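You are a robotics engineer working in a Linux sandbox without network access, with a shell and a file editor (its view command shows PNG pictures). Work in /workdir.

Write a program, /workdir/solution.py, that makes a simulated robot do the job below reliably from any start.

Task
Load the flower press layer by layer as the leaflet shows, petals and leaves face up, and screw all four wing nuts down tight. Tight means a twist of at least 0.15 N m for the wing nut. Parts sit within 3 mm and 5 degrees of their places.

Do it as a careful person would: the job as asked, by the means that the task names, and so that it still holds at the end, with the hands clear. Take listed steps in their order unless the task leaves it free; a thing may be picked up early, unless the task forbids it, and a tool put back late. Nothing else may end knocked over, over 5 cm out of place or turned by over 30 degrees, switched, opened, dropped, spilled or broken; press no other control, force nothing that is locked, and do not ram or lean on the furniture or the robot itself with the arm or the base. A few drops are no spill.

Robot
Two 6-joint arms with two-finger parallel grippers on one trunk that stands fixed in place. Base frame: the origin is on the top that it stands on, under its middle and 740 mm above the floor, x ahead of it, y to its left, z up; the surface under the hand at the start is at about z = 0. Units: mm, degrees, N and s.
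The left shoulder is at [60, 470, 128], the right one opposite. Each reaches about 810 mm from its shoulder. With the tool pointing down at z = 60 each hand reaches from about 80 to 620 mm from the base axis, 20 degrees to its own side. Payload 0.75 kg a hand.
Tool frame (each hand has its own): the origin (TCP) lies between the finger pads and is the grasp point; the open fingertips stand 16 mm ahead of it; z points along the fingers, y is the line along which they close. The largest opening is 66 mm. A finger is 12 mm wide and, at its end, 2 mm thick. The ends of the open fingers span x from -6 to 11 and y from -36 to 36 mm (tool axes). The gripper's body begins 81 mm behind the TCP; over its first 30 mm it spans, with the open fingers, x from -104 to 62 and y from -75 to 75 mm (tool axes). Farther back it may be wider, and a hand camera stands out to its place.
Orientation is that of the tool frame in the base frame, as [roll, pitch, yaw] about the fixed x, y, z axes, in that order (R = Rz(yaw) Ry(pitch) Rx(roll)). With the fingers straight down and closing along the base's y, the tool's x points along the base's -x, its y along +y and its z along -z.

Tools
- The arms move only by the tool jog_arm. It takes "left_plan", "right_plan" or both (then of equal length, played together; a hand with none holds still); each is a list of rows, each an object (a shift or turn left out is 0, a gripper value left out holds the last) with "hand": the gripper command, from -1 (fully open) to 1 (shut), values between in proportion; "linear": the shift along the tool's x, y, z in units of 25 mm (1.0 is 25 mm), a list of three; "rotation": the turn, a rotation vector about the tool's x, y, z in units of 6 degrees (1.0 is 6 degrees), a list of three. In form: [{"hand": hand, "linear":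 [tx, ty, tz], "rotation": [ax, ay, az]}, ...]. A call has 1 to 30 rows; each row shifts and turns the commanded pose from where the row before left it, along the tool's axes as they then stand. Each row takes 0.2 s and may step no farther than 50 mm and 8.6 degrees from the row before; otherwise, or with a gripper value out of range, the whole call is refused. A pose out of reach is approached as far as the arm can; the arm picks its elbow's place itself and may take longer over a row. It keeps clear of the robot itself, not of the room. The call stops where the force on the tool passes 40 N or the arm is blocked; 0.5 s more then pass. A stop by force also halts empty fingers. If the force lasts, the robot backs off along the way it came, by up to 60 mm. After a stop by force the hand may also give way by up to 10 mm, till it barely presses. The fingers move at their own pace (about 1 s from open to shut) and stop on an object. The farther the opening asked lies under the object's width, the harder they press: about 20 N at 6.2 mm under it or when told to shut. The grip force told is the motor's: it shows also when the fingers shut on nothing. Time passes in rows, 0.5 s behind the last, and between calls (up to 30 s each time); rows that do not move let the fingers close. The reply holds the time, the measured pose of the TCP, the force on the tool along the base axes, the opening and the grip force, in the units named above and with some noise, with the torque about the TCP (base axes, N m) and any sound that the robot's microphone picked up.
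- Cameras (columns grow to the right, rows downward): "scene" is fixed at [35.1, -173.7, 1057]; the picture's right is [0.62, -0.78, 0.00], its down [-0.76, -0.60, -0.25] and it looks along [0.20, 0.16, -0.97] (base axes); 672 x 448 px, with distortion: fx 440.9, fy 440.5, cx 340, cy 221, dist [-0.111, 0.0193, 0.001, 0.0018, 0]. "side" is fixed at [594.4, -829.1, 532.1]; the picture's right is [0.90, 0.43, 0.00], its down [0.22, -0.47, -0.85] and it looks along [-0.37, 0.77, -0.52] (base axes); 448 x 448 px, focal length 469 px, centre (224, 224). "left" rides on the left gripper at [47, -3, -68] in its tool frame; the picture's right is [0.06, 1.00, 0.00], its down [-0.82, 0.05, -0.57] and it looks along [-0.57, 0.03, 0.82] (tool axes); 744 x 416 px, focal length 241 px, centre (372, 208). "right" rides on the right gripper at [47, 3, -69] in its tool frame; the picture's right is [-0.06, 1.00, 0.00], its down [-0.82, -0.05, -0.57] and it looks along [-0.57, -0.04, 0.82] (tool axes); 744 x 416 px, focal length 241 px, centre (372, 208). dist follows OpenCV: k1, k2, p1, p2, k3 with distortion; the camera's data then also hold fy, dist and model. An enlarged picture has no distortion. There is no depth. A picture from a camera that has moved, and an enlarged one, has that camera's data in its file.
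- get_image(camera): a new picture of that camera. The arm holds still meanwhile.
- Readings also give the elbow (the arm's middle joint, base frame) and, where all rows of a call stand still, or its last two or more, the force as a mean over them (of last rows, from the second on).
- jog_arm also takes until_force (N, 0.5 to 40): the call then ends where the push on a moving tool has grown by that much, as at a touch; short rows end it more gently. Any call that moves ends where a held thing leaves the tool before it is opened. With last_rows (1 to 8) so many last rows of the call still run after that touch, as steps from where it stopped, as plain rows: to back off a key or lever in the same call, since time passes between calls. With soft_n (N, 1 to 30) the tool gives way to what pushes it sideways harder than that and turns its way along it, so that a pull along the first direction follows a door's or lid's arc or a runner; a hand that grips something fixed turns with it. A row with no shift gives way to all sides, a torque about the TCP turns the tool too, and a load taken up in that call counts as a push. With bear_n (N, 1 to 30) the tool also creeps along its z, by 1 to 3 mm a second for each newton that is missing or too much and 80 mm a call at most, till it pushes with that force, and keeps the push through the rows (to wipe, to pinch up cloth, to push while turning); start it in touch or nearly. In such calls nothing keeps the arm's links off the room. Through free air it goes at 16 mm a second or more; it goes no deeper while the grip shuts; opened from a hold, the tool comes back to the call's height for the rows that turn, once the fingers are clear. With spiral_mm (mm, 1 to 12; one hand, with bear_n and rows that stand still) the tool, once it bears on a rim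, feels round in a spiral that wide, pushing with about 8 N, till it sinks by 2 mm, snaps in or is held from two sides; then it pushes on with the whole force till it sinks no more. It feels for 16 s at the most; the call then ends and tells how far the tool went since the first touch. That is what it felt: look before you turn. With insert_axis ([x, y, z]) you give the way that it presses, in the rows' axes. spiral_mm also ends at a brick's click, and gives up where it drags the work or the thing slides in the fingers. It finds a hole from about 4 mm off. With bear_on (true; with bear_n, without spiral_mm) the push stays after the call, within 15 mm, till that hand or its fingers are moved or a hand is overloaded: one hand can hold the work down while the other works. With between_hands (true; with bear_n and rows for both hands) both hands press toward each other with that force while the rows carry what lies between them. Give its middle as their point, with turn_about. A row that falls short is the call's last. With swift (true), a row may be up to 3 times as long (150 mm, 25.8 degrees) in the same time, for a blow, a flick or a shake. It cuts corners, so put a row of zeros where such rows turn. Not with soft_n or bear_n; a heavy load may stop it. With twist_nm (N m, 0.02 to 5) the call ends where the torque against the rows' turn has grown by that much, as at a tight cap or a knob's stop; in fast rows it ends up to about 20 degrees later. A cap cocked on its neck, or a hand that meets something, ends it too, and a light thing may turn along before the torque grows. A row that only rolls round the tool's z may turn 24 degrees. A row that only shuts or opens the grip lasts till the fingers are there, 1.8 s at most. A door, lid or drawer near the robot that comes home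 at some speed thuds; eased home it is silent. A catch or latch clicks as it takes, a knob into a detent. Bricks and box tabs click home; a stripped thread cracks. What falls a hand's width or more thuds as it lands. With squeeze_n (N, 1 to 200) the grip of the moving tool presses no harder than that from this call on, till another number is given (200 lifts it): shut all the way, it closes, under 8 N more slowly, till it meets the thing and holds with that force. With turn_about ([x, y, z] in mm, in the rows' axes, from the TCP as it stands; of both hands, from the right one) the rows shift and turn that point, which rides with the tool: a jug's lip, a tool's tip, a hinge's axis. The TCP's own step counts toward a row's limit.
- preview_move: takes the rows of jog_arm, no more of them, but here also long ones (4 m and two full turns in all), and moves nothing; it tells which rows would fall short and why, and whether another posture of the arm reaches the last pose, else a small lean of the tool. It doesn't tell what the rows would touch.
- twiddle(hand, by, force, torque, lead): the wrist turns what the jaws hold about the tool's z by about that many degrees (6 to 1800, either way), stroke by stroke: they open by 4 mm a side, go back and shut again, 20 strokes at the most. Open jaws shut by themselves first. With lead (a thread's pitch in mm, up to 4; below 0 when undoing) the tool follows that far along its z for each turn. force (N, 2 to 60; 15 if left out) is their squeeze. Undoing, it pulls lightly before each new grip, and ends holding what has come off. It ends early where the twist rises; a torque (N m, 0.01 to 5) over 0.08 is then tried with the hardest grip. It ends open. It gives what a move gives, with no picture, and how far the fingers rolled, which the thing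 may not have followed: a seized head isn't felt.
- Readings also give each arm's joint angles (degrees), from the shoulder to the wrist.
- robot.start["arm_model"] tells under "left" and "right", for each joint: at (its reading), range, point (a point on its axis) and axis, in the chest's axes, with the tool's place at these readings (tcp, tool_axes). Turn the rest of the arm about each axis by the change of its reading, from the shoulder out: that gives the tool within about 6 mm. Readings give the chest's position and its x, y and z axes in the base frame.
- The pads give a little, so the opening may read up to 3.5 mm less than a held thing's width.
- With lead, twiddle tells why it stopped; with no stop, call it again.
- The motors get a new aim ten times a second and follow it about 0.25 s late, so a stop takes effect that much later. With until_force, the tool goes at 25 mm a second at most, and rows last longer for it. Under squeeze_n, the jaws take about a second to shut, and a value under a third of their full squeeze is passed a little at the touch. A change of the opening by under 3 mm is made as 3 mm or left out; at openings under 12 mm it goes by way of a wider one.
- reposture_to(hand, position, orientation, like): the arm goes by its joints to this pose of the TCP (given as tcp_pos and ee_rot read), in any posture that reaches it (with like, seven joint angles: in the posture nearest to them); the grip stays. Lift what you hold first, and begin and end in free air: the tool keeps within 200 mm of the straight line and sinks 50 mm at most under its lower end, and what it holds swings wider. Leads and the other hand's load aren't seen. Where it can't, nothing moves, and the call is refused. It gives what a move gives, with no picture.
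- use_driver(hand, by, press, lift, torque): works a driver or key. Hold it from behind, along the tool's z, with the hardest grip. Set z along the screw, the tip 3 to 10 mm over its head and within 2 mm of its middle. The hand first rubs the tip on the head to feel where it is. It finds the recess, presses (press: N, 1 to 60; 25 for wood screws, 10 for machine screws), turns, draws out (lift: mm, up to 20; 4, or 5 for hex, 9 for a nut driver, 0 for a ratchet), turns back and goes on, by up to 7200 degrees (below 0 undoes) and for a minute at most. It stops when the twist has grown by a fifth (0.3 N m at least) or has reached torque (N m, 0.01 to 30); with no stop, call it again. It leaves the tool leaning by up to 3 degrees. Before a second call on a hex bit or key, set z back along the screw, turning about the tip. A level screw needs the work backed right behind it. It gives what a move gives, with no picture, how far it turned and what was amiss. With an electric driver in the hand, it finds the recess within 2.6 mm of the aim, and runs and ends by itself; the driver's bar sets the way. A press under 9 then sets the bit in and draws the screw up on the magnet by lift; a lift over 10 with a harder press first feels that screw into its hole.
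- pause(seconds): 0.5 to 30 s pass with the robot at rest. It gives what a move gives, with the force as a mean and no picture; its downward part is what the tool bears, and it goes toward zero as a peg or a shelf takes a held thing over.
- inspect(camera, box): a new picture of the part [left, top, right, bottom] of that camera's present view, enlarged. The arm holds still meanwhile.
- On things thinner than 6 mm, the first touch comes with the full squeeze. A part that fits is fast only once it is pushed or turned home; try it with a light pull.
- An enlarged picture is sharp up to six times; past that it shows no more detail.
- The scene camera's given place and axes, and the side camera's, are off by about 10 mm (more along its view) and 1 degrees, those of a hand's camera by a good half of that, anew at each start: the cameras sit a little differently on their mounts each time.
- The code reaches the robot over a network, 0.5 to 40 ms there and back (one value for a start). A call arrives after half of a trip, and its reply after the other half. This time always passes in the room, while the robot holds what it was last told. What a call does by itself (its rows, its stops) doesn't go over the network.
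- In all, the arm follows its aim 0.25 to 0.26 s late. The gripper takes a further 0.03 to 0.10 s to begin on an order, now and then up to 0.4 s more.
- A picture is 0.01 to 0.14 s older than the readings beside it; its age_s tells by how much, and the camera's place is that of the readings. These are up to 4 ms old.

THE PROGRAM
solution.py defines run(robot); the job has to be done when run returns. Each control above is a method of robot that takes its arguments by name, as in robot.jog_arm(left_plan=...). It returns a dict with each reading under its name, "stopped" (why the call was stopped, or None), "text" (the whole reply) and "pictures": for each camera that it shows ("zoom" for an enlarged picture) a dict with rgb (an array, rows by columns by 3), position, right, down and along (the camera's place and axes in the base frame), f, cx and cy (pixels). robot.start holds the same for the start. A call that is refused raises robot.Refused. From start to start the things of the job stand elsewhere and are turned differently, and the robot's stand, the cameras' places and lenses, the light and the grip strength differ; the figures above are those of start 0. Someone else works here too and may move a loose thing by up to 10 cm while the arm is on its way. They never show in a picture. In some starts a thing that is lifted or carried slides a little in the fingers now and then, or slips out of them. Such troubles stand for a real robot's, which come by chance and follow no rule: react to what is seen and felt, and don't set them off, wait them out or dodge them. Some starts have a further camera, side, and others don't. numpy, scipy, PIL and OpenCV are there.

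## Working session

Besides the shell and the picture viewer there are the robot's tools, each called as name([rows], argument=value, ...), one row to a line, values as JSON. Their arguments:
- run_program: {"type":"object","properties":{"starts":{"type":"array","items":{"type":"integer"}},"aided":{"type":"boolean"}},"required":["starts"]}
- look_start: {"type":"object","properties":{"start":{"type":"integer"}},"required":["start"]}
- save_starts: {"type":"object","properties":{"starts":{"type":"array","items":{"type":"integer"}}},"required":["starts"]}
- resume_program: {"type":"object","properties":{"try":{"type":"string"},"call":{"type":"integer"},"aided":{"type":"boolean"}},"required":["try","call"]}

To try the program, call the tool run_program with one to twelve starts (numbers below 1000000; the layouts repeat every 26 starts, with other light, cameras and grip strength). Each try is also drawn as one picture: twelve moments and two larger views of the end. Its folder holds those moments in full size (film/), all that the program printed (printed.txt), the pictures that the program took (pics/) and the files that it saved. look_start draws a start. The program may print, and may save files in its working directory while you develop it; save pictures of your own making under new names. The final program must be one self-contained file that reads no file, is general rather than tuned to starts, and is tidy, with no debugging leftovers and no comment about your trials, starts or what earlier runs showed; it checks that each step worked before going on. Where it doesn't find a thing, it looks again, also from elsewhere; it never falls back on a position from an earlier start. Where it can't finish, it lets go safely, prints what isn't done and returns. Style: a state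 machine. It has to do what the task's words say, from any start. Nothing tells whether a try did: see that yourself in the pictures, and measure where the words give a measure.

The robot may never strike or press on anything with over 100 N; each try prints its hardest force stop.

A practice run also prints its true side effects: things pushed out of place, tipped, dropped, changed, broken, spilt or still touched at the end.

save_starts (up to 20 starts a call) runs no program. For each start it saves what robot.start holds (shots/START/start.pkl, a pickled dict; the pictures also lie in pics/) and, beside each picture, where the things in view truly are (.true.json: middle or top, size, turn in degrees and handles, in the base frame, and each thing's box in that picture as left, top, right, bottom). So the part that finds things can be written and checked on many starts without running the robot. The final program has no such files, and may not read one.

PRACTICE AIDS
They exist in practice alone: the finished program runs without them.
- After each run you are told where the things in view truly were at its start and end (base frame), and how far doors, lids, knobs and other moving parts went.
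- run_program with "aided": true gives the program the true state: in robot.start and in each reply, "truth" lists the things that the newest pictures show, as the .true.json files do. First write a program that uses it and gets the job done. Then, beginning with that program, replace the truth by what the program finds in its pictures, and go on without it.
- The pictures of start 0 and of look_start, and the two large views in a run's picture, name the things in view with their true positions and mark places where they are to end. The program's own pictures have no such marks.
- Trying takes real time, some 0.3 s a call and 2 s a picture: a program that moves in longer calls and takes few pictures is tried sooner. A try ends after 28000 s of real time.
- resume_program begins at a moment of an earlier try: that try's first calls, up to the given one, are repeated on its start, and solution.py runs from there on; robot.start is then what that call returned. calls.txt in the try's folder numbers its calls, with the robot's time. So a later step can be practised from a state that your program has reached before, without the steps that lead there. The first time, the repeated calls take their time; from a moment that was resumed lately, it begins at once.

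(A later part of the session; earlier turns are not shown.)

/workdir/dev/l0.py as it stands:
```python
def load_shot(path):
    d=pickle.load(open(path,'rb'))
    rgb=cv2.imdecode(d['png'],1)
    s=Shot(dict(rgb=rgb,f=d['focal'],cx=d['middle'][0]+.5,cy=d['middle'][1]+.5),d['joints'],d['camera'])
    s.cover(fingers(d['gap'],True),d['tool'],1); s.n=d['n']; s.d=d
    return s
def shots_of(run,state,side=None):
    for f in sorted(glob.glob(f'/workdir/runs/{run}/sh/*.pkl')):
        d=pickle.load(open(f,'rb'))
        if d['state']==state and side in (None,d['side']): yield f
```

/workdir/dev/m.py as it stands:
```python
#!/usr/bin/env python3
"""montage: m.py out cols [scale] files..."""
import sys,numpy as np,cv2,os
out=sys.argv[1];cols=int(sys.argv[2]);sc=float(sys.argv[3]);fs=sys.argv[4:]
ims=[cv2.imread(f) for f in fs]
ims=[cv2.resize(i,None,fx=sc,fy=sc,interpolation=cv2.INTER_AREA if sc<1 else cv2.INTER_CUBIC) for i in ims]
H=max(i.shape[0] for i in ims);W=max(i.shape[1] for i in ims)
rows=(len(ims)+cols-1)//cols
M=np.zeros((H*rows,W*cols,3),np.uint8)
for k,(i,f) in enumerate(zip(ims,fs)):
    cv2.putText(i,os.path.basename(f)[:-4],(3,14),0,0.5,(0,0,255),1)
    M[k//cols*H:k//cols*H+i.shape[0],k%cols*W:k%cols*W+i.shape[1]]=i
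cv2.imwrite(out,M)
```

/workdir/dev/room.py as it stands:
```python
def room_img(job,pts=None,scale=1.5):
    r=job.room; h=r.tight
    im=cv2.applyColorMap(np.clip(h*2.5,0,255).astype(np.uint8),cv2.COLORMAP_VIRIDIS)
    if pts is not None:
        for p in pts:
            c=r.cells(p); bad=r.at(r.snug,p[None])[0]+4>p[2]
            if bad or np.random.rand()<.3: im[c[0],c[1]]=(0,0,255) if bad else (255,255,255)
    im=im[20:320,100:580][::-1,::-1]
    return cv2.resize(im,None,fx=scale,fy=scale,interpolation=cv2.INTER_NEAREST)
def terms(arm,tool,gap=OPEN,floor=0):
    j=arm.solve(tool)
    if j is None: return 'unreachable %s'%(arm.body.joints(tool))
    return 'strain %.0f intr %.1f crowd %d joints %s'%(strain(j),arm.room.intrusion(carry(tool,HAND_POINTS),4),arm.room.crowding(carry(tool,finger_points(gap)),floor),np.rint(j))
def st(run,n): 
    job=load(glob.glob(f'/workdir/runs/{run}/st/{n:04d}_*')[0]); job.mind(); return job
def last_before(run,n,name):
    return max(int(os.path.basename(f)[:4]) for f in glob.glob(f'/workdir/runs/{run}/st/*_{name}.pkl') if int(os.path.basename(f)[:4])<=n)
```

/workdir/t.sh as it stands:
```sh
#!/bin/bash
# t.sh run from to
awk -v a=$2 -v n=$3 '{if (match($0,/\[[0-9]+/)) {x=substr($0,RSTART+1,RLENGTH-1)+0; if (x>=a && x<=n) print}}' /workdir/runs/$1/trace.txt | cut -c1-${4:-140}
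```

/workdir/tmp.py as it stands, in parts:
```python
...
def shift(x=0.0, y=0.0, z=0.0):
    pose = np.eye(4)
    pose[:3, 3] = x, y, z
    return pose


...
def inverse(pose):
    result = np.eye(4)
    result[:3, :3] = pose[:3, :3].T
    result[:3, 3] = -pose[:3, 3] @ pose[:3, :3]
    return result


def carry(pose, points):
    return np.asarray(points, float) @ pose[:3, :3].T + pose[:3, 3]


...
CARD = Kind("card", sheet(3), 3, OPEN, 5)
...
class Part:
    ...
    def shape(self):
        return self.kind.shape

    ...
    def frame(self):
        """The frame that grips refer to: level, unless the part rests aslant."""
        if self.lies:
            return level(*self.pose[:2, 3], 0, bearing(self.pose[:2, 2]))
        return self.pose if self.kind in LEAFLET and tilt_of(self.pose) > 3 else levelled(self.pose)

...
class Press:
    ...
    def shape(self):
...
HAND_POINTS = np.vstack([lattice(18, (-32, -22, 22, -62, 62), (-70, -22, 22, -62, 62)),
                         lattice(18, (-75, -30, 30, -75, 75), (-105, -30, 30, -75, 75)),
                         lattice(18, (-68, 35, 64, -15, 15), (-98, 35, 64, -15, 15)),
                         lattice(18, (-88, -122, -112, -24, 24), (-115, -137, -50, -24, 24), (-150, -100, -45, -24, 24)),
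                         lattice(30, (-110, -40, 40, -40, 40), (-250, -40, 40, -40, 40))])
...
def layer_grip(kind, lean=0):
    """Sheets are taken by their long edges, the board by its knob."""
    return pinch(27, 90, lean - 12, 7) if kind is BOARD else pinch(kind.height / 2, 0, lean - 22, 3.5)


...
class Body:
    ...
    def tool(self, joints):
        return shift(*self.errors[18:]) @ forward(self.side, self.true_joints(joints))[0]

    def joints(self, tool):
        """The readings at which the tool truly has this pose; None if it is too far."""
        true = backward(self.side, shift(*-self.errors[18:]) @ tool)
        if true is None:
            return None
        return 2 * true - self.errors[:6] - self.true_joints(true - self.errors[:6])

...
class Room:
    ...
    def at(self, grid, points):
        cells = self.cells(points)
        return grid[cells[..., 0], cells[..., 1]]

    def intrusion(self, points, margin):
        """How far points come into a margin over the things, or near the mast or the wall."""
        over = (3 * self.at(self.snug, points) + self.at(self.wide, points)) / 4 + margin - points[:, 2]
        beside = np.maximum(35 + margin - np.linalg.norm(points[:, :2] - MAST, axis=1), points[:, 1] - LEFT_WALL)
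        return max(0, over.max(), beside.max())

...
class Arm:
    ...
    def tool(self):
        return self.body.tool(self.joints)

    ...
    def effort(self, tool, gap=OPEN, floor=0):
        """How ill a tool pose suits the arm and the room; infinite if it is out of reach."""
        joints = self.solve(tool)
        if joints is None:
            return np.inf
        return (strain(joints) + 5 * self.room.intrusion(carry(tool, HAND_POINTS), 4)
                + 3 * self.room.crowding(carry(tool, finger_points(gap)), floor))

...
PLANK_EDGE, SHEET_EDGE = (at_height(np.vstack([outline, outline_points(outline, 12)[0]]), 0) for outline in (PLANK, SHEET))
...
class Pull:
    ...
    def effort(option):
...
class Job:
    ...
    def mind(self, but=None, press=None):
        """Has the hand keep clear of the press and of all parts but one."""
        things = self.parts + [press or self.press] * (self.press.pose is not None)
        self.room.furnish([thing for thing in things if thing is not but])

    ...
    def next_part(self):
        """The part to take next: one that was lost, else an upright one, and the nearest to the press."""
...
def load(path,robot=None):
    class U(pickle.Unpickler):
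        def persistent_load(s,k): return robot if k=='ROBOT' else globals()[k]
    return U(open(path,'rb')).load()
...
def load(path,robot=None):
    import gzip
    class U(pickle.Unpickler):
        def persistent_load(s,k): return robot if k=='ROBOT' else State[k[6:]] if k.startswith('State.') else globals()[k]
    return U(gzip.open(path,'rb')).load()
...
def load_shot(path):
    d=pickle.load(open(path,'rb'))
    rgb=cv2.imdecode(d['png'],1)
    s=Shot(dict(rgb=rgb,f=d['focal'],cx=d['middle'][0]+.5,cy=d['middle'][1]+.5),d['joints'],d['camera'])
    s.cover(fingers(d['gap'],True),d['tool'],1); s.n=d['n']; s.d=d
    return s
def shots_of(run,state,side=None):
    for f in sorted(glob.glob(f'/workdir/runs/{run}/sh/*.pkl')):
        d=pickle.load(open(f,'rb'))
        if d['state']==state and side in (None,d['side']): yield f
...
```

View /workdir/v/a.jpg

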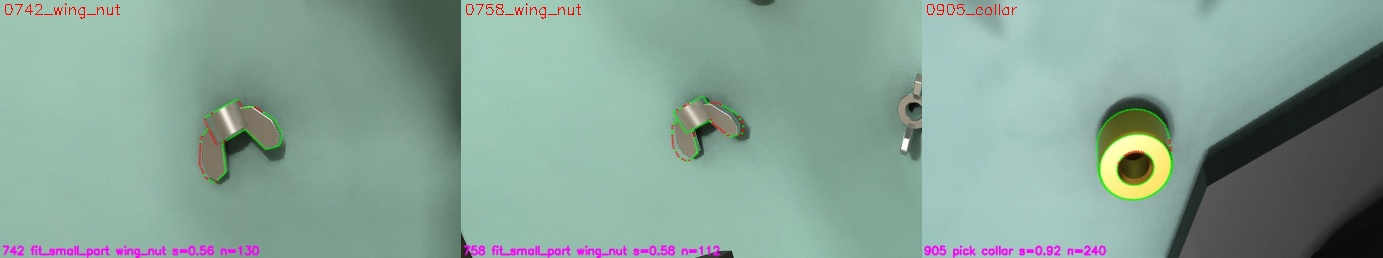

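```bash
cd /workdir && ./t.sh 048_start9 361 485 | grep -v "find_sheets"; echo; ./t.sh 048_start3 245 309| grep -v "find_sheets"; sed -n '384,387p' runs/048_start9/log.txt | cut -c1-330; sed -n '272,279p' runs/048_start3/log.txt | cut -c1-230; python3 dev/m.py v/a.jpg 3 0.62 $(ls runs/048_start9/ov/03[67]*_card.jpg runs/048_start9/ov/038*_card.jpg | tail -6) runs/048_start3/ov/027[468]_pink_blotter.jpg
```

```text
    [361] sight press s=0.88 n=358 (213.7 -71.9 -0.1 y55.9 t0.1) 
[361 575s] == LAY_LAYER left L6 C0 N0 (213.8 -71.9 -0.1 y55.9 t0.0)
    [365] pick card s=0.99 n=445 (187.7 369.5 16.3 y7.2 t0.3) 
    [369] pick card s=0.98 n=441 (187.7 369.5 16.1 y7.2 t0.5) 
[372 594s]    creep 3 calls, miss [-0.44 -0.46 -0.48]
    [376] check_load card s=0.95 n=378 (184.5 371.6 33.2 y6.9 t0.2) 
    [379] check_load card s=0.98 n=416 (133.2 -10.4 98.3 y55.8 t25.3) 
    [380] lay_layer press s=0.86 n=144 (213.8 -72.8 0.1 y55.9 t0.2) 
    [384] check_load card s=0.97 n=414 (213.4 -69.5 103.3 y55.9 t24.8) 
[384 608s] !! TROUBLE the card hangs aslant in the fingers
[384 608s] == RECOVER left L6 C0 N0 (213.8 -71.9 -0.1 y55.9 t0.0)
[386 614s] !! TROUBLE stopped in row 20 (left hand): the arm was blocked (upper arm on something outside); the commanded pose is now the mea
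[386 614s] == RECOVER left L6 C0 N0 (213.8 -71.9 -0.1 y55.9 t0.0)
[393 626s] == FIND_PRESS left L6 C0 N0 (213.8 -71.9 -0.1 y55.9 t0.0)
    [396] find_press press s=0.90 n=557 (214.0 -71.4 -0.1 y55.9 t0.1) 
[396 631s] == SURVEY left L6 C0 N0 (214.0 -71.4 0.0 y55.9 t0.0)
[410 659s] parts pad(378.8 308.7 16.4 y8.9 t0.2) card(191.3 370.3 16.4 y7.2 t0.1)
[410 659s] == SIGHT_PRESS left L6 C0 N0 (214.0 -71.4 0.0 y55.9 t0.0)
    [412] sight_press card s=0.99 n=459 (214.7 -72.2 34.7 y56.3 t0.1) 
    [413] sight press s=0.94 n=395 (213.7 -72.1 -0.3 y55.9 t0.1) 
[413 665s] == LAY_LAYER left L6 C0 N0 (213.7 -72.0 -0.3 y55.9 t0.0)
    [417] pick card s=0.98 n=450 (189.2 370.3 16.1 y7.3 t0.3) 
    [419] pick card s=0.98 n=440 (189.0 370.4 16.2 y7.3 t0.5) 
[422 678s]    creep 3 calls, miss [-0.02 -0.78  0.25]
    [426] check_load card s=0.99 n=379 (186.7 372.0 33.9 y7.3 t1.2) 
    [429] check_load card s=0.96 n=398 (133.2 -9.4 97.3 y55.6 t23.3) 
    [430] lay_layer press s=0.85 n=147 (213.5 -72.8 0.0 y55.9 t0.2) 
    [434] check_load card s=0.97 n=399 (215.0 -69.8 102.2 y56.1 t23.2) 
[434 692s] !! TROUBLE the card hangs aslant in the fingers
[434 692s] == RECOVER left L6 C0 N0 (213.7 -72.0 -0.3 y55.9 t0.0)
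[442 711s] == FIND_PRESS left L6 C0 N0 (213.7 -72.0 -0.3 y55.9 t0.0)
    [445] find_press press s=0.93 n=557 (214.2 -71.3 0.1 y55.9 t0.1) 
[445 716s] == SURVEY left L6 C0 N0 (214.2 -71.3 0.0 y55.9 t0.0)
[459 743s] parts card(192.9 370.4 16.2 y7.2 t0.4) pad(378.5 309.5 14.9 y8.6 t0.3)
[459 743s] == SIGHT_PRESS left L6 C0 N0 (214.2 -71.3 0.0 y55.9 t0.0)
    [461] sight_press card s=0.99 n=460 (214.8 -72.2 34.6 y56.3 t0.1) 
    [462] sight press s=0.90 n=392 (213.7 -72.1 -0.2 y55.9 t0.1) 
[462 750s] == LAY_LAYER left L6 C0 N0 (213.8 -72.1 -0.2 y55.9 t0.0)
    [466] pick card s=0.97 n=455 (190.3 370.3 16.2 y7.2 t0.4) 
    [470] pick card s=0.99 n=441 (190.6 370.2 16.1 y7.3 t0.5) 
[473 768s]    creep 3 calls, miss [ 1.24 -0.4  -0.5 ]
    [477] check_load card s=0.95 n=377 (186.1 370.8 33.0 y7.3 t0.5) 
    [480] check_load card s=0.97 n=380 (133.0 -10.3 99.0 y55.9 t20.3) 
    [481] lay_layer press s=0.83 n=150 (213.6 -72.7 0.2 y56.0 t0.1) 
    [485] check_load card s=0.99 n=379 (214.4 -71.1 101.8 y56.4 t20.3) 
[485 783s] !! TROUBLE the card hangs aslant in the fingers
[485 783s] == RECOVER left L6 C0 N0 (213.8 -72.1 -0.2 y55.9 t0.0)

    [245] sight press s=0.92 n=490 (239.7 -63.0 0.6 y143.8 t0.3) 
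[245 408s] == LAY_LAYER left L1 C0 N0 (240.0 -63.4 0.6 y143.8 t0.0)
    [247] pick pink_blotter s=0.99 n=415 (379.3 155.3 15.2 y169.3 t0.2) 
    [250] pick pink_blotter s=0.99 n=481 (378.7 154.9 15.1 y169.2 t0.2) 
[254 420s]    creep 4 calls, miss [ 0.6  -0.16 -0.36]
    [258] check_load pink_blotter s=0.99 n=375 (376.6 159.9 22.2 y169.2 t0.6) 
    [261] check_load pink_blotter s=0.99 n=371 (298.7 21.2 101.3 y143.9 t0.8) 
    [262] lay_layer press s=0.88 n=229 (238.5 -62.2 -0.9 y143.8 t0.2) 
    [264] check_load pink_blotter s=0.99 n=372 (239.1 -60.4 101.5 y143.5 t0.8) 
    [271] check_load pink_blotter s=0.98 n=372 (239.2 -62.3 79.8 y143.4 t0.2) 
    [274] check_load pink_blotter s=0.98 n=372 (240.3 -63.6 80.5 y144.0 t0.4) 
    [276] check_load pink_blotter s=0.95 n=357 (239.5 -64.5 65.2 y143.5 t5.4) 
    [278] check_load pink_blotter s=0.99 n=347 (239.8 -60.9 79.7 y143.7 t14.4) 
[278 453s] !! TROUBLE the pink blotter hangs aslant in the fingers
[278 453s] == RECOVER left L1 C0 N0 (240.0 -63.4 0.6 y143.8 t0.0)
[285 467s] == FIND_PRESS left L1 C0 N0 (240.0 -63.4 0.6 y143.8 t0.0)
    [290] find_press press s=0.89 n=527 (239.6 -63.1 1.5 y143.7 t0.4) 
[290 476s] == SURVEY left L1 C0 N0 (239.5 -63.1 0.0 y143.7 t0.0)
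[304 502s] parts card(207.2 180.0 15.5 y170.7 t0.2) card(221.6 268.6 15.4 y172.2 t0.1) card(237.3 360.8 9.8 y167.9 t2.1) white blotter(364.0
[304 502s] == SIGHT_PRESS left L1 C0 N0 (239.5 -63.1 0.0 y143.7 t0.0)
    [308] sight_press pink_blotter s=0.82 n=413 (241.1 -63.3 23.8 y143.5 t0.2) 
    [309] sight press s=0.93 n=488 (239.8 -63.0 0.9 y143.7 t0.3) 
[309 516s] == LAY_LAYER left L1 C0 N0 (240.0 -63.3 0.9 y143.7 t0.0)
384 get_image 608.2 left 0 {}      
385 jog_arm 609.8 left 4 {} [214.2, -76.9, 144.4] [68.0, 33.8, 0.0, 59.4, 18.9, 72.8, 118.0] [-3.1, 6.0, -4.6] [-0.27, -0.03, 0.09] 59.7 3.7
386 jog_arm 614.1 left 21 {} [235.8, 335.6, 163.0] [27.6, -35.2, 0.0, 135.6, 12.0, 66.1, 30.5] [-2.5, 4.6, -3.6] [-0.13, -0.08, 0.04] 59.7 3.4 the left upper arm leant on something, up to 33 N stopped in row 20 (left hand): the arm was blocked (upper arm on something outside); the commanded pose is now the measured one
387 reposture_to 615.0 left 0 {'hand': 'left'} [235.9, 335.9, 162.8] [27.6, -35.2, 0.0, 135.6, 11.8, 66.1, 30.7] [0.9, -0.3, 3.2] [-0.02, -0.08, 0.04] 59.7 3.0
272 jog_arm 446.6 left 9 {} [231.0, -54.5, 98.2] [77.6, 31.3, 0.0, 72.2, -17.8, 62.4, -130.6] [0.1, -2.5, 2.7] [0.19, 0.13, 0.09] 59.6 7.3
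273 jog_arm 448.9 left 9 {} [230.9, -54.1, 94.3] [77.7, 31.9, 0.0, 71.8, -18.0, 63.1, -130.9] [-1.3, 4.9, 0.3] [-0.17, -0.09, -0.1] 59.6 6.8
274 inspect 448.9 left 0 {}      
275 jog_arm 451.2 left 8 {} [230.0, -55.0, 78.5] [77.6, 32.5, 0.0, 73.8, -18.0, 59.9, -130.7] [0.7, -3.4, 3.6] [0.16, 0.12, 0.04] 59.6 6.7
276 inspect 451.2 left 0 {}      
277 jog_arm 453.3 left 7 {} [230.0, -51.1, 93.3] [77.6, 32.3, 0.0, 71.0, -17.4, 64.8, -132.2] [0.3, -0.3, -5.8] [-0.12, -0.11, -0.05] 59.6 6.8
278 inspect 453.3 left 0 {}      
279 jog_arm 454.8 left 4 {} [230.5, -50.9, 136.8] [77.5, 30.8, 0.0, 65.1, -16.5, 72.0, -134.7] [-0.5, -1.5, -6.3] [-0.14, -0.09, -0.03] 59.6 6.7
```

View /workdir/v/a.jpg

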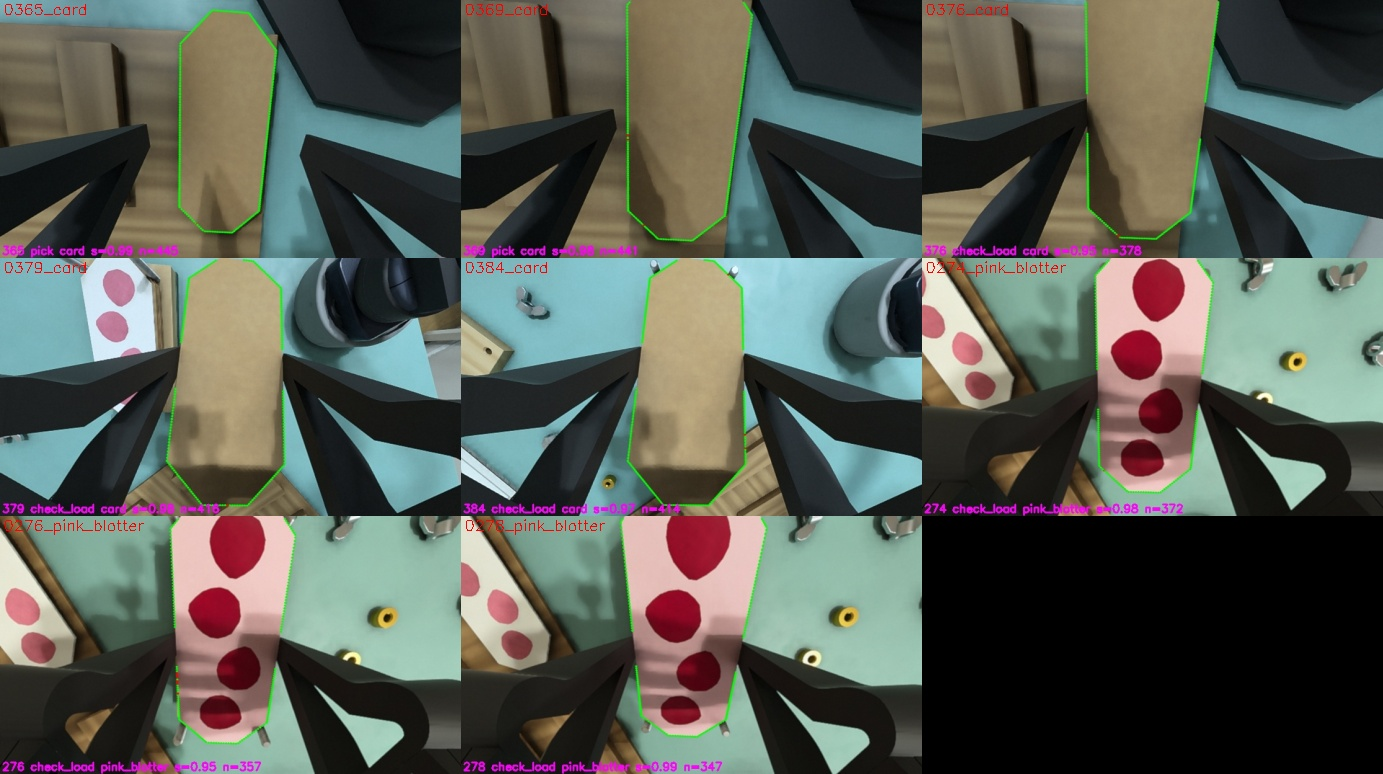

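```bash
cd /workdir && sed -n '362,379p' runs/048_start9/log.txt | cut -c1-260; cat > dev/t1.py <<'EOF'
job=load('/workdir/runs/048_start9/st/0361_LAY_LAYER.pkl')
p=job.next_part(); a=job.left; job.mind(p)
for b,g in p.grips:
    t=p.frame@g; print(b,a.effort(t,66,25),a.body.joints(t),a.body.joints(shift(z=100)@t),job.room.intrusion(carry(t,HAND_POINTS),4))
EOF
cat solution.py dev/l0.py dev/room.py dev/t1.py > tmp.py && python3 tmp.py; ls runs/048_start9/film runs/048_start9/pics | head -30
```

```text
362 jog_arm 577.0 left 4 {} [214.7, -75.6, 132.4] [68.0, 34.4, 0.0, 60.5, 18.8, 71.9, 117.9] [0.7, -0.7, -5.5] [-0.22, -0.04, 0.08] 65.7 0.0
363 jog_arm 581.7 left 20 {} [207.3, 362.8, 117.3] [24.4, -19.3, 0.0, 133.7, 10.7, 81.0, 25.4] [4.8, -3.1, -0.1] [-0.03, -0.11, 0.03] 65.7 0.0
364 jog_arm 583.5 left 6 {} [206.0, 364.4, 86.1] [24.2, -16.7, 0.0, 138.1, 11.0, 73.7, 23.8] [1.9, -0.3, 4.4] [0.16, 0.2, -0.1] 65.7 0.1
365 inspect 583.5 left 0 {}      
366 jog_arm 585.9 left 9 {} [206.7, 364.3, 40.4] [24.3, -9.4, 0.0, 142.2, 11.6, 63.2, 21.8] [0.7, 0.2, 3.8] [0.12, 0.15, -0.11] 65.7 0.1
367 jog_arm 588.2 left 9 {} [205.4, 362.7, 40.6] [24.7, -9.5, 0.0, 142.3, 11.9, 63.2, 21.7] [0.7, -0.2, 4.1] [0.15, 0.22, -0.06] 65.7 0.0
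368 jog_arm 590.5 left 9 {} [205.4, 364.2, 41.0] [24.0, -9.8, 0.0, 142.5, 12.2, 63.2, 21.4] [0.6, 0.3, 4.1] [0.15, 0.21, -0.1] 65.7 0.1
369 inspect 590.5 left 0 {}      
370 jog_arm 592.1 left 5 {} [205.9, 363.2, 27.0] [24.6, -7.0, 0.0, 143.3, 12.2, 59.8, 21.1] [0.6, -1.3, 3.7] [0.06, 0.2, -0.04] 65.7 0.1
371 jog_arm 592.8 left 1 {} [205.7, 363.2, 26.1] [24.6, -6.9, 0.0, 143.5, 12.2, 59.6, 21.0] [1.4, -1.0, 4.5] [0.09, 0.25, -0.05] 65.7 0.0
372 jog_arm 593.6 left 1 {} [205.4, 363.5, 24.3] [24.6, -6.6, 0.0, 143.6, 12.2, 59.1, 20.9] [1.7, -0.6, 3.8] [0.12, 0.24, -0.09] 65.7 0.1
373 jog_arm 594.3 left 1 {} [203.8, 364.0, 24.8] [24.6, -6.7, 0.0, 143.6, 12.2, 59.7, 20.9] [3.2, -1.4, -4.2] [-0.08, -0.25, 0.06] 65.7 0.1
374 jog_arm 595.4 left 1 {'squeeze_n': 5} [203.6, 364.3, 25.0] [24.4, -6.7, 0.0, 143.6, 12.3, 59.8, 20.8] [1.3, -1.0, 0.4] [-0.07, -0.29, 0.02] 59.7 3.0
375 jog_arm 597.0 left 5 {} [200.3, 365.6, 41.8] [24.4, -9.8, 0.0, 142.7, 11.9, 64.3, 21.5] [-0.1, -0.6, -7.5] [-0.15, -0.27, 0.1] 59.9 3.5
376 inspect 597.0 left 0 {}      
377 jog_arm 598.4 left 4 {} [201.7, 364.4, 78.7] [24.4, -15.1, 0.0, 138.8, 11.3, 73.3, 23.9] [-0.7, 0.1, -6.2] [-0.15, -0.23, 0.08] 59.7 3.1
378 jog_arm 603.1 left 21 {} [135.0, -18.4, 115.1] [75.0, 17.9, 0.0, 90.8, 19.3, 55.2, 119.4] [-0.4, 3.6, 0.7] [0.24, 0.11, -0.08] 59.7 3.4
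379 get_image 603.1 left 0 {}      
0 0.0 [ 24.06  -6.91 143.63  12.3   59.33  20.59] [ 24.06 -20.36 133.02  10.95  82.92  25.6 ] 0
24 0.0 [ 19.78   2.5  138.1   15.11  67.49  14.83] [ 19.78 -11.68 129.66  14.29  89.41  20.6 ] 0
24 4.180399962671769 [ 30.43 -15.98 149.2    7.28  51.36  29.87] [ 30.43 -28.84 136.76   6.03  76.5   33.04] 0
0 inf [ 68.49 -30.59 163.09 -30.51  42.08 -86.14] [  68.49  -45.69  148.49  -22.37   68.88 -101.43] 117.29900201079982
24 inf [ 87.2  -25.16 165.96 -45.53  48.06 -55.63] [ 87.2  -45.14 152.54 -34.93  74.01 -79.35] 132.16273622869193
24 inf [  51.21  -28.99  158.85  -11.99   41.71 -116.61] [  51.21  -41.99  144.3    -8.9    68.84 -122.37] 75.88009217099392
runs/048_start9/film:
00_0s.png
01_23s.png
02_68s.png
03_93s.png
04_134s.png
05_177s.png
06_256s.png
07_319s.png
08_443s.png
09_551s.png
10_724s.png
11_783s.png

runs/048_start9/pics:
000_left.json
000_left.png
000_right.json
000_right.png
000_scene.json
000_scene.png
000_side.json
000_side.png
001_left.json
001_left.png
002_right.json
002_right.png
006_zoom.json
006_zoom.png
011_zoom.json
```

```bash
cd /workdir && cat > dev/t1.py <<'EOF'
for n in (376,379):
    s=load_shot(f'/workdir/runs/048_start9/sh/{n:04d}.pkl'); cv2.imwrite(f'/tmp/o_{n}.jpg',s.rgb[...,::-1])
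    print([ (t['name'],t['centre'],t.get('size')) for t in s.d['truth'] if 'card' in t['name']][-1:], s.d['tool'][:3,3])
fs=[f for f in shots_of('048_start9','SURVEY','left')][:7]
for f in fs[-2:]:
    s=load_shot(f); cv2.imwrite(f'/tmp/o_{s.n}.jpg',s.rgb[...,::-1]); print(s.n)
EOF
cat solution.py dev/l0.py dev/room.py dev/t1.py > tmp.py && python3 tmp.py; python3 - <<'EOF'
import cv2,numpy as np
a=cv2.imread('/workdir/runs/048_start9/pics/000_side.png'); b=cv2.imread('/workdir/runs/048_start9/film/11_783s.png'); c=cv2.imread('/tmp/o_376.jpg'); print(a.shape,b.shape)
h=448
r=lambda x:cv2.resize(x,(int(x.shape[1]*h/x.shape[0]),h))
cv2.imwrite('/workdir/v/a.jpg',np.hstack([r(cv2.resize(a[0:224,60:284],(448,448))),r(b),r(c)[:,200:]]))
EOF
```

```text
[('press card', [194.0, 369.0, 34.0], [146.0, 60.0, 3.0])] [190.68 372.25  45.01]
[('press card', [136.0, -12.0, 99.0], [146.0, 60.0, 3.0])] [136.38  -5.9  110.42]
146
148
(448, 448, 3) (400, 640, 3)
```

View /workdir/v/a.jpg

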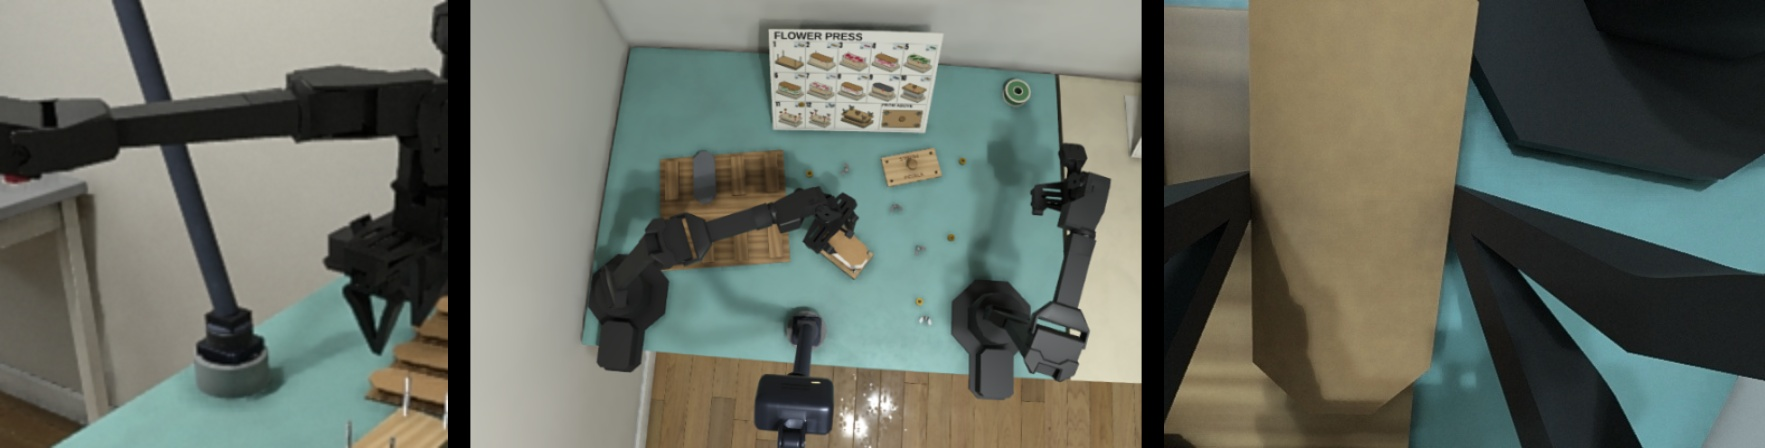

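```bash
cd /workdir && cat > dev/t1.py <<'EOF'
job=load('/workdir/runs/048_start9/st/0361_LAY_LAYER.pkl')
p=job.next_part(); a=job.left; job.mind(p); g=layer_grip(CARD)
A=np.array([24.4,-15.1,138.8,11.3,73.3,23.9]); B=np.array([75,17.9,90.8,19.3,55.2,119.4])
for q in np.linspace(A,B,21):
    t=a.body.tool(q); c=carry(t@inverse(g),SHEET_EDGE)
    print(t[:3,3],'card low %.0f'%c[:,2].min(),'clear %.0f'%(c[:,2]-job.room.at(job.room.tight,c)).min(),'hand %.0f'%job.room.intrusion(carry(t,HAND_POINTS),28),'card %.0f'%job.room.intrusion(c,28))
EOF
cat solution.py dev/l0.py dev/room.py dev/t1.py > tmp.py && python3 tmp.py
```

```text
[192.74 371.37  82.09] card low 69 clear 44 hand 0 card 0
[202.5  357.28  84.06] card low 72 clear 47 hand 0 card 0
[211.28 342.15  85.97] card low 72 clear 47 hand 0 card 0
[218.99 326.07  87.82] card low 72 clear 47 hand 0 card 0
[225.55 309.1   89.61] card low 72 clear 47 hand 0 card 0
[230.89 291.31  91.35] card low 73 clear 48 hand 0 card 0
[234.96 272.8   93.02] card low 73 clear 48 hand 0 card 0
[237.68 253.66  94.65] card low 74 clear 49 hand 0 card 0
[239.01 233.97  96.21] card low 75 clear 50 hand 0 card 0
[238.89 213.84  97.72] card low 76 clear 51 hand 0 card 0
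[237.29 193.36  99.18] card low 77 clear 52 hand 0 card 0
[234.18 172.64 100.59] card low 78 clear 53 hand 0 card 0
[229.53 151.79 101.94] card low 80 clear 55 hand 0 card 0
[223.31 130.92 103.24] card low 82 clear 58 hand 0 card 0
[215.53 110.12 104.5 ] card low 84 clear 63 hand 0 card 0
[206.18  89.53 105.7 ] card low 86 clear 67 hand 0 card 0
[195.26  69.24 106.85] card low 88 clear 69 hand 0 card 0
[182.79  49.38 107.96] card low 91 clear 72 hand 0 card 0
[168.78  30.04 109.03] card low 93 clear 74 hand 0 card 0
[153.28  11.34 110.04] card low 96 clear 75 hand 0 card 0
[136.3   -6.61 111.02] card low 99 clear 99 hand 0 card 0
```

```bash
cd /workdir && for s in 9 3 2 25 12 5 7; do echo "start $s: $(grep -A1 "squeeze_n': 5" runs/048_start$s/log.txt | grep -v "squeeze\|^--" | awk '{printf "%s/%s ", $(NF-1),$NF}')"; done; for s in 0 2 3 4 5 7 9 12 15 22 23 25; do echo "$s: $(grep -B2 "lay_layer press" runs/048_start$s/trace.txt | grep check_load | awk '{printf "%s ", $NF}' | tr -d 't)')"; done; ./t.sh 048_start25 108 128; ./t.sh 048_start25 220 235;  ./t.sh 048_start25 619 636; grep "held thing" runs/048_start*/log.txt | cut -c1-220
```

```text
start 9: 59.5/6.6 59.5/7.0 59.7/3.9 59.7/3.6 59.7/3.4 59.9/2.8 59.9/3.5 59.9/3.4 59.9/3.6 
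start 3: 59.6/6.8 59.6/6.5 59.6/6.9 59.6/6.4 
start 2: 59.5/6.4 59.5/6.7 59.5/6.8 59.5/6.5 59.5/6.9 59.5/5.6 59.5/6.4 59.5/6.7 59.5/7.1 
start 25: 59.7/6.8 59.7/6.6 59.7/6.4 59.7/6.2 59.7/4.3 59.7/6.7 59.7/5.9 
start 12: 59.5/6.1 59.5/6.4 59.8/3.4 59.8/2.6 59.5/5.9 59.5/6.3 59.5/6.6 59.5/5.6 
start 5: [5.5,/61.5] [5.5,/61.5] [5.5,/61.5] [5.5,/61.5] [5.5,/61.5] [5.5,/61.5] [5.5,/61.5] [5.5,/61.5] 
start 7: 59.5/5.8 59.5/6.9 59.7/3.5 59.5/5.4 59.5/7.6 59.7/3.6 59.5/5.3 59.5/7.3 
0: 0.6 2.1 1.3 2.6 0.7 0.7 1.7 0.7 0.4 1.1 1.2 1.8 0.9 0.8 
2: 1.4 0.4 0.3 0.8 1.2 0.9 6.5 1.5 0.5 1.0 0.7 1.1 0.6 1.3 1.8 1.1 0.2 0.3 
3: 1.1 0.3 0.6 0.8 0.9 0.8 0.5 0.5 
4: 1.4 0.7 1.0 0.2 1.0 0.6 
5: 0.8 0.8 1.7 1.6 1.0 1.3 1.6 0.4 0.7 2.0 1.7 1.7 0.4 1.8 1.6 1.8 0.0 0.2 
7: 1.6 1.7 1.6 1.3 1.4 0.5 1.5 1.4 1.3 1.2 0.5 1.9 0.9 1.1 2.1 1.6 0.1 0.2 
9: 1.4 0.9 1.6 0.8 1.2 0.4 1.4 0.8 1.1 0.3 1.6 0.7 0.2 25.3 1.2 23.3 0.5 20.3 
12: 1.3 0.4 0.5 1.5 1.4 1.3 1.3 1.0 0.6 1.5 1.1 0.8 0.7 1.7 1.4 2.2 0.0 0.1 
15: 1.7 0.6 1.3 0.9 0.9 0.3 1.4 1.1 1.2 1.8 1.3 0.4 1.0 1.2 
22: 1.7 2.0 1.1 0.3 1.4 0.2 
23: 0.7 0.6 0.6 1.3 0.6 1.1 1.2 1.6 0.4 1.0 1.2 1.7 0.7 0.7 1.1 1.3 0.1 0.1 
25: 1.4 2.3 1.4 2.5 0.9 2.1 1.2 2.0 0.5 1.8 0.5 0.7 
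    [109] find_sheets card s=0.37 n=212 (396.1 494.9 18.8 y0.5 t0.2) 
    [111] find_sheets card s=0.98 n=283 (258.0 498.8 16.4 y177.4 t0.1) 
    [113] find_sheets card s=0.99 n=287 (254.2 319.0 17.2 y-1.0 t0.1) 
[113 206s] parts card(252.1 229.4 16.1 y-2.5 t0.2) white blotter(427.2 225.2 16.8 y0.3 t0.2) pink blotter(429.9 315.9 15.8 y-2.7 t0.2) green
[113 206s] == MOVE_PRESS left L0 C0 N0 (395.0 64.4 0.0 y9.3 t0.0)
    [116] pick wing_nut s=0.77 n=167 (213.0 -51.9 5.3 y107.7 t88.5) 
    [120] pick wing_nut s=0.74 n=231 (213.9 -52.0 4.3 y107.4 t88.3) 
[122 226s]    creep 2 calls, miss [1.03 0.48 0.58]
    [126] check_load wing_nut s=0.70 n=177 (212.6 -56.9 9.4 y106.8 t88.8) 
[127 233s] !! TROUBLE stopped in row 4 (right hand): the held thing left the tool; the commanded pose is now the measured one
[127 233s] == RECOVER right L0 C0 N0 (395.0 64.4 0.0 y9.3 t0.0)
    [220] fit_small_part collar s=0.77 n=126 (265.8 -186.4 0.9 y-0.0 t0.1) 
    [220] fit_small_part wing_nut s=0.46 n=88 (275.0 -186.3 10.8 y-102.6 t119.1) 
[220 360s] == MOVE_PRESS right L0 C0 N0 (394.5 63.7 0.0 y9.4 t0.0)
    [224] pick wing_nut s=0.70 n=153 (308.1 -59.5 6.3 y129.5 t88.0) 
    [228] pick wing_nut s=0.84 n=216 (308.2 -58.8 5.5 y128.1 t88.2) 
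[231 381s]    creep 3 calls, miss [-0.38 -0.71  0.43]
[234 385s] !! TROUBLE stopped in row 3 (right hand): the held thing left the tool; the commanded pose is now the measured one
[234 385s] == RECOVER right L0 C0 N0 (394.5 63.7 0.0 y9.4 t0.0)
    [619] sight press s=0.97 n=399 (245.1 -54.0 -0.2 y-31.6 t0.1) 
[619 998s] == LAY_LAYER left L6 C0 N0 (245.3 -54.1 -0.2 y-31.6 t0.0)
    [622] pick card s=0.99 n=414 (257.4 498.9 17.2 y-2.5 t0.3) 
    [626] pick card s=0.98 n=455 (257.4 499.1 17.2 y-2.5 t0.2) 
[629 1019s]    creep 3 calls, miss [-0.59 -0.04  0.46]
    [633] check_load card s=0.92 n=389 (254.7 498.3 33.0 y-2.6 t1.0) 
[635 1030s] !! TROUBLE stopped in row 21 (left hand): the held thing left the tool; the commanded pose is now the measured one
[635 1030s] == RECOVER left L6 C0 N0 (245.3 -54.1 -0.2 y-31.6 t0.0)
runs/048_start12/log.txt:688 jog_arm 1143.1 right 17 {} [256.0, -79.5, 128.5] [65.7, 15.2, 0.0, 89.3, -5.3, 72.7, 5.0] [0.3, -1.6, -0.2] [0.04, -0.05, 0.02] 0.0 0.1 heard: thud stopped in row 13 (right hand): the held th
runs/048_start2/log.txt:312 jog_arm 521.8 left 25 {} [461.8, 376.2, 132.2] [12.4, 23.3, 0.0, 77.4, 1.5, 95.4, 18.1] [1.3, -0.1, 0.6] [-0.09, 0.05, 0.01] 34.3 0.1 stopped in row 7 (left hand): the held thing left the tool
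runs/048_start2/log.txt:1073 jog_arm 1782.7 right 4 {} [270.3, -209.9, 79.0] [58.9, 0.7, 0.0, 120.2, -15.9, 57.0, -100.2] [1.6, 4.5, 0.6] [-0.22, 0.17, -0.06] 13.9 0.1 stopped in row 4 (right hand): the held thing left t
runs/048_start25/log.txt:127 jog_arm 233.3 right 4 {} [231.5, -50.5, 51.4] [68.1, 26.7, 0.0, 86.6, -0.9, 69.8, 50.4] [-0.6, -1.5, -0.3] [0.19, -0.13, 0.05] 12.9 0.0 stopped in row 4 (right hand): the held thing left the 
runs/048_start25/log.txt:234 jog_arm 385.4 right 5 {} [321.6, -52.4, 15.7] [58.2, 36.2, 0.0, 77.3, -0.6, 68.7, 19.3] [3.8, 6.6, 2.3] [-0.2, 0.2, -0.01] 8.4 18.5 stopped in row 3 (right hand): the held thing left the tool
runs/048_start25/log.txt:635 jog_arm 1029.6 left 23 {} [371.4, 328.8, 90.2] [30.5, 5.1, 0.0, 111.7, -11.4, 67.6, -66.3] [-0.6, 1.8, -1.0] [-0.09, -0.01, 0.03] 31.5 0.3 stopped in row 21 (left hand): the held thing left t
```

```bash
cd /workdir && sed -n '120,127p;228,234p' runs/048_start25/log.txt | cut -c1-200; ./t.sh 048_start2 1058 1073; sed -n '1066,1073p' runs/048_start2/log.txt | cut -c1-200;  python3 dev/m.py v/a.jpg 3 0.62 runs/048_start25/ov/0{116,120,126,224,228}_wing_nut.jpg $(ls runs/048_start2/ov/10[67]*_wing_nut.jpg | head -4)
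```

```text
120 inspect 223.8 right 0 {}      
121 jog_arm 225.8 right 7 {} [233.2, -48.1, 16.4] [68.1, 29.3, 0.0, 89.5, -1.0, 62.8, 50.5] [0.3, 1.2, 3.7] [-0.24, 0.18, -0.06] 44.8 0.0
122 jog_arm 226.5 right 1 {} [233.4, -47.9, 14.5] [68.1, 29.5, 0.0, 89.6, -1.0, 62.5, 50.5] [0.8, 0.9, 3.4] [-0.24, 0.18, -0.02] 44.8 0.2
123 jog_arm 227.2 right 1 {} [232.8, -48.5, 14.5] [68.1, 29.5, 0.0, 89.6, -1.0, 62.7, 50.5] [0.3, -0.8, 0.9] [0.29, -0.03, -0.01] 44.8 0.1
124 jog_arm 229.0 right 1 {'squeeze_n': 6} [232.7, -48.5, 14.4] [68.1, 29.5, 0.0, 89.6, -1.0, 62.7, 50.5] [1.3, 1.1, 1.3] [-0.04, -0.09, -0.02] 31.9 7.5
125 jog_arm 230.5 right 5 {} [231.0, -52.8, 20.3] [68.1, 29.0, 0.0, 89.1, -0.9, 65.1, 50.5] [0.8, 1.3, -5.2] [0.23, -0.15, 0.04] 31.9 8.0
126 inspect 230.5 right 0 {}      
127 jog_arm 233.3 right 4 {} [231.5, -50.5, 51.4] [68.1, 26.7, 0.0, 86.6, -0.9, 69.8, 50.4] [-0.6, -1.5, -0.3] [0.19, -0.13, 0.05] 12.9 0.0 stopped in row 4 (right hand): the held thing left the tool;
228 inspect 377.8 right 0 {}      
229 jog_arm 379.8 right 7 {} [322.8, -50.8, 17.1] [58.2, 35.9, 0.0, 77.5, -0.7, 67.9, 19.2] [1.1, 0.6, 4.0] [-0.18, 0.22, -0.02] 44.8 0.0
230 jog_arm 380.5 right 1 {} [322.7, -50.7, 14.5] [58.2, 36.2, 0.0, 77.5, -0.8, 67.8, 19.3] [0.0, -2.3, 2.9] [-0.2, 0.2, -0.01] 44.8 0.1
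231 jog_arm 381.2 right 1 {} [322.8, -50.6, 14.1] [58.2, 36.2, 0.0, 77.5, -0.8, 67.7, 19.3] [-1.2, -1.4, 6.4] [-0.24, 0.12, -0.07] 45.2 0.2
232 jog_arm 381.9 right 1 {} [322.7, -50.6, 14.1] [58.2, 36.2, 0.0, 77.5, -0.8, 67.7, 19.4] [-2.5, -4.0, 1.3] [0.22, -0.09, -0.03] 44.8 0.2
233 jog_arm 383.8 right 1 {'squeeze_n': 6} [322.7, -51.5, 14.3] [58.2, 36.2, 0.0, 77.5, -0.7, 67.9, 19.4] [-0.5, -3.1, 1.0] [0.07, -0.21, 0.05] 27.4 0.1
234 jog_arm 385.4 right 5 {} [321.6, -52.4, 15.7] [58.2, 36.2, 0.0, 77.3, -0.6, 68.7, 19.3] [3.8, 6.6, 2.3] [-0.2, 0.2, -0.01] 8.4 18.5 stopped in row 3 (right hand): the held thing left the tool; the
    [1059] pick wing_nut s=0.93 n=162 (290.6 -209.5 10.1 y-103.9 t119.1) 
    [1064] pick wing_nut s=0.91 n=235 (290.6 -209.1 10.4 y-103.4 t119.4) 
[1068 1777s]    creep 4 calls, miss [ 0.43 -0.8  -0.08]
    [1072] check_load wing_nut s=0.94 n=165 (287.7 -214.3 22.1 y-102.1 t118.3) 
[1073 1783s] !! TROUBLE stopped in row 4 (right hand): the held thing left the tool; the commanded pose is now the measured one
[1073 1783s] == RECOVER right L9 C4 N2 (214.5 -67.6 0.7 y55.3 t0.0)
1066 jog_arm 1775.3 right 1 {} [273.4, -206.1, 19.9] [59.0, 8.0, 0.0, 124.8, -19.6, 44.5, -94.1] [1.2, 1.5, 3.2] [-0.22, 0.13, -0.11] 44.9 0.1
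1067 jog_arm 1776.0 right 1 {} [273.0, -206.2, 18.0] [59.0, 8.2, 0.0, 124.9, -19.7, 44.2, -93.9] [0.9, 1.5, 3.6] [-0.21, 0.13, -0.11] 44.9 0.1
1068 jog_arm 1776.8 right 1 {} [273.2, -206.3, 17.3] [59.0, 8.3, 0.0, 124.9, -19.8, 44.1, -93.9] [0.5, -0.3, 7.9] [-0.24, 0.13, -0.13] 44.9 0.0
1069 jog_arm 1777.5 right 1 {} [273.1, -206.5, 17.3] [59.0, 8.3, 0.0, 124.9, -19.8, 44.2, -93.9] [1.0, 2.0, -1.4] [0.38, -0.11, 0.09] 45.2 1.1
1070 jog_arm 1779.2 right 1 {'squeeze_n': 6} [272.0, -206.5, 17.2] [59.0, 8.3, 0.0, 124.9, -19.3, 44.2, -94.7] [2.9, 5.5, -0.7] [0.0, -0.1, 0.04] 32.3 7.3
1071 jog_arm 1780.7 right 5 {} [269.8, -210.8, 29.1] [58.9, 6.4, 0.0, 124.4, -18.1, 47.6, -96.3] [0.4, -0.3, -7.0] [0.21, -0.16, 0.1] 32.3 7.0
1072 inspect 1780.7 right 0 {}      
1073 jog_arm 1782.7 right 4 {} [270.3, -209.9, 79.0] [58.9, 0.7, 0.0, 120.2, -15.9, 57.0, -100.2] [1.6, 4.5, 0.6] [-0.22, 0.17, -0.06] 13.9 0.1 stopped in row 4 (right hand): the held thing left the t
```

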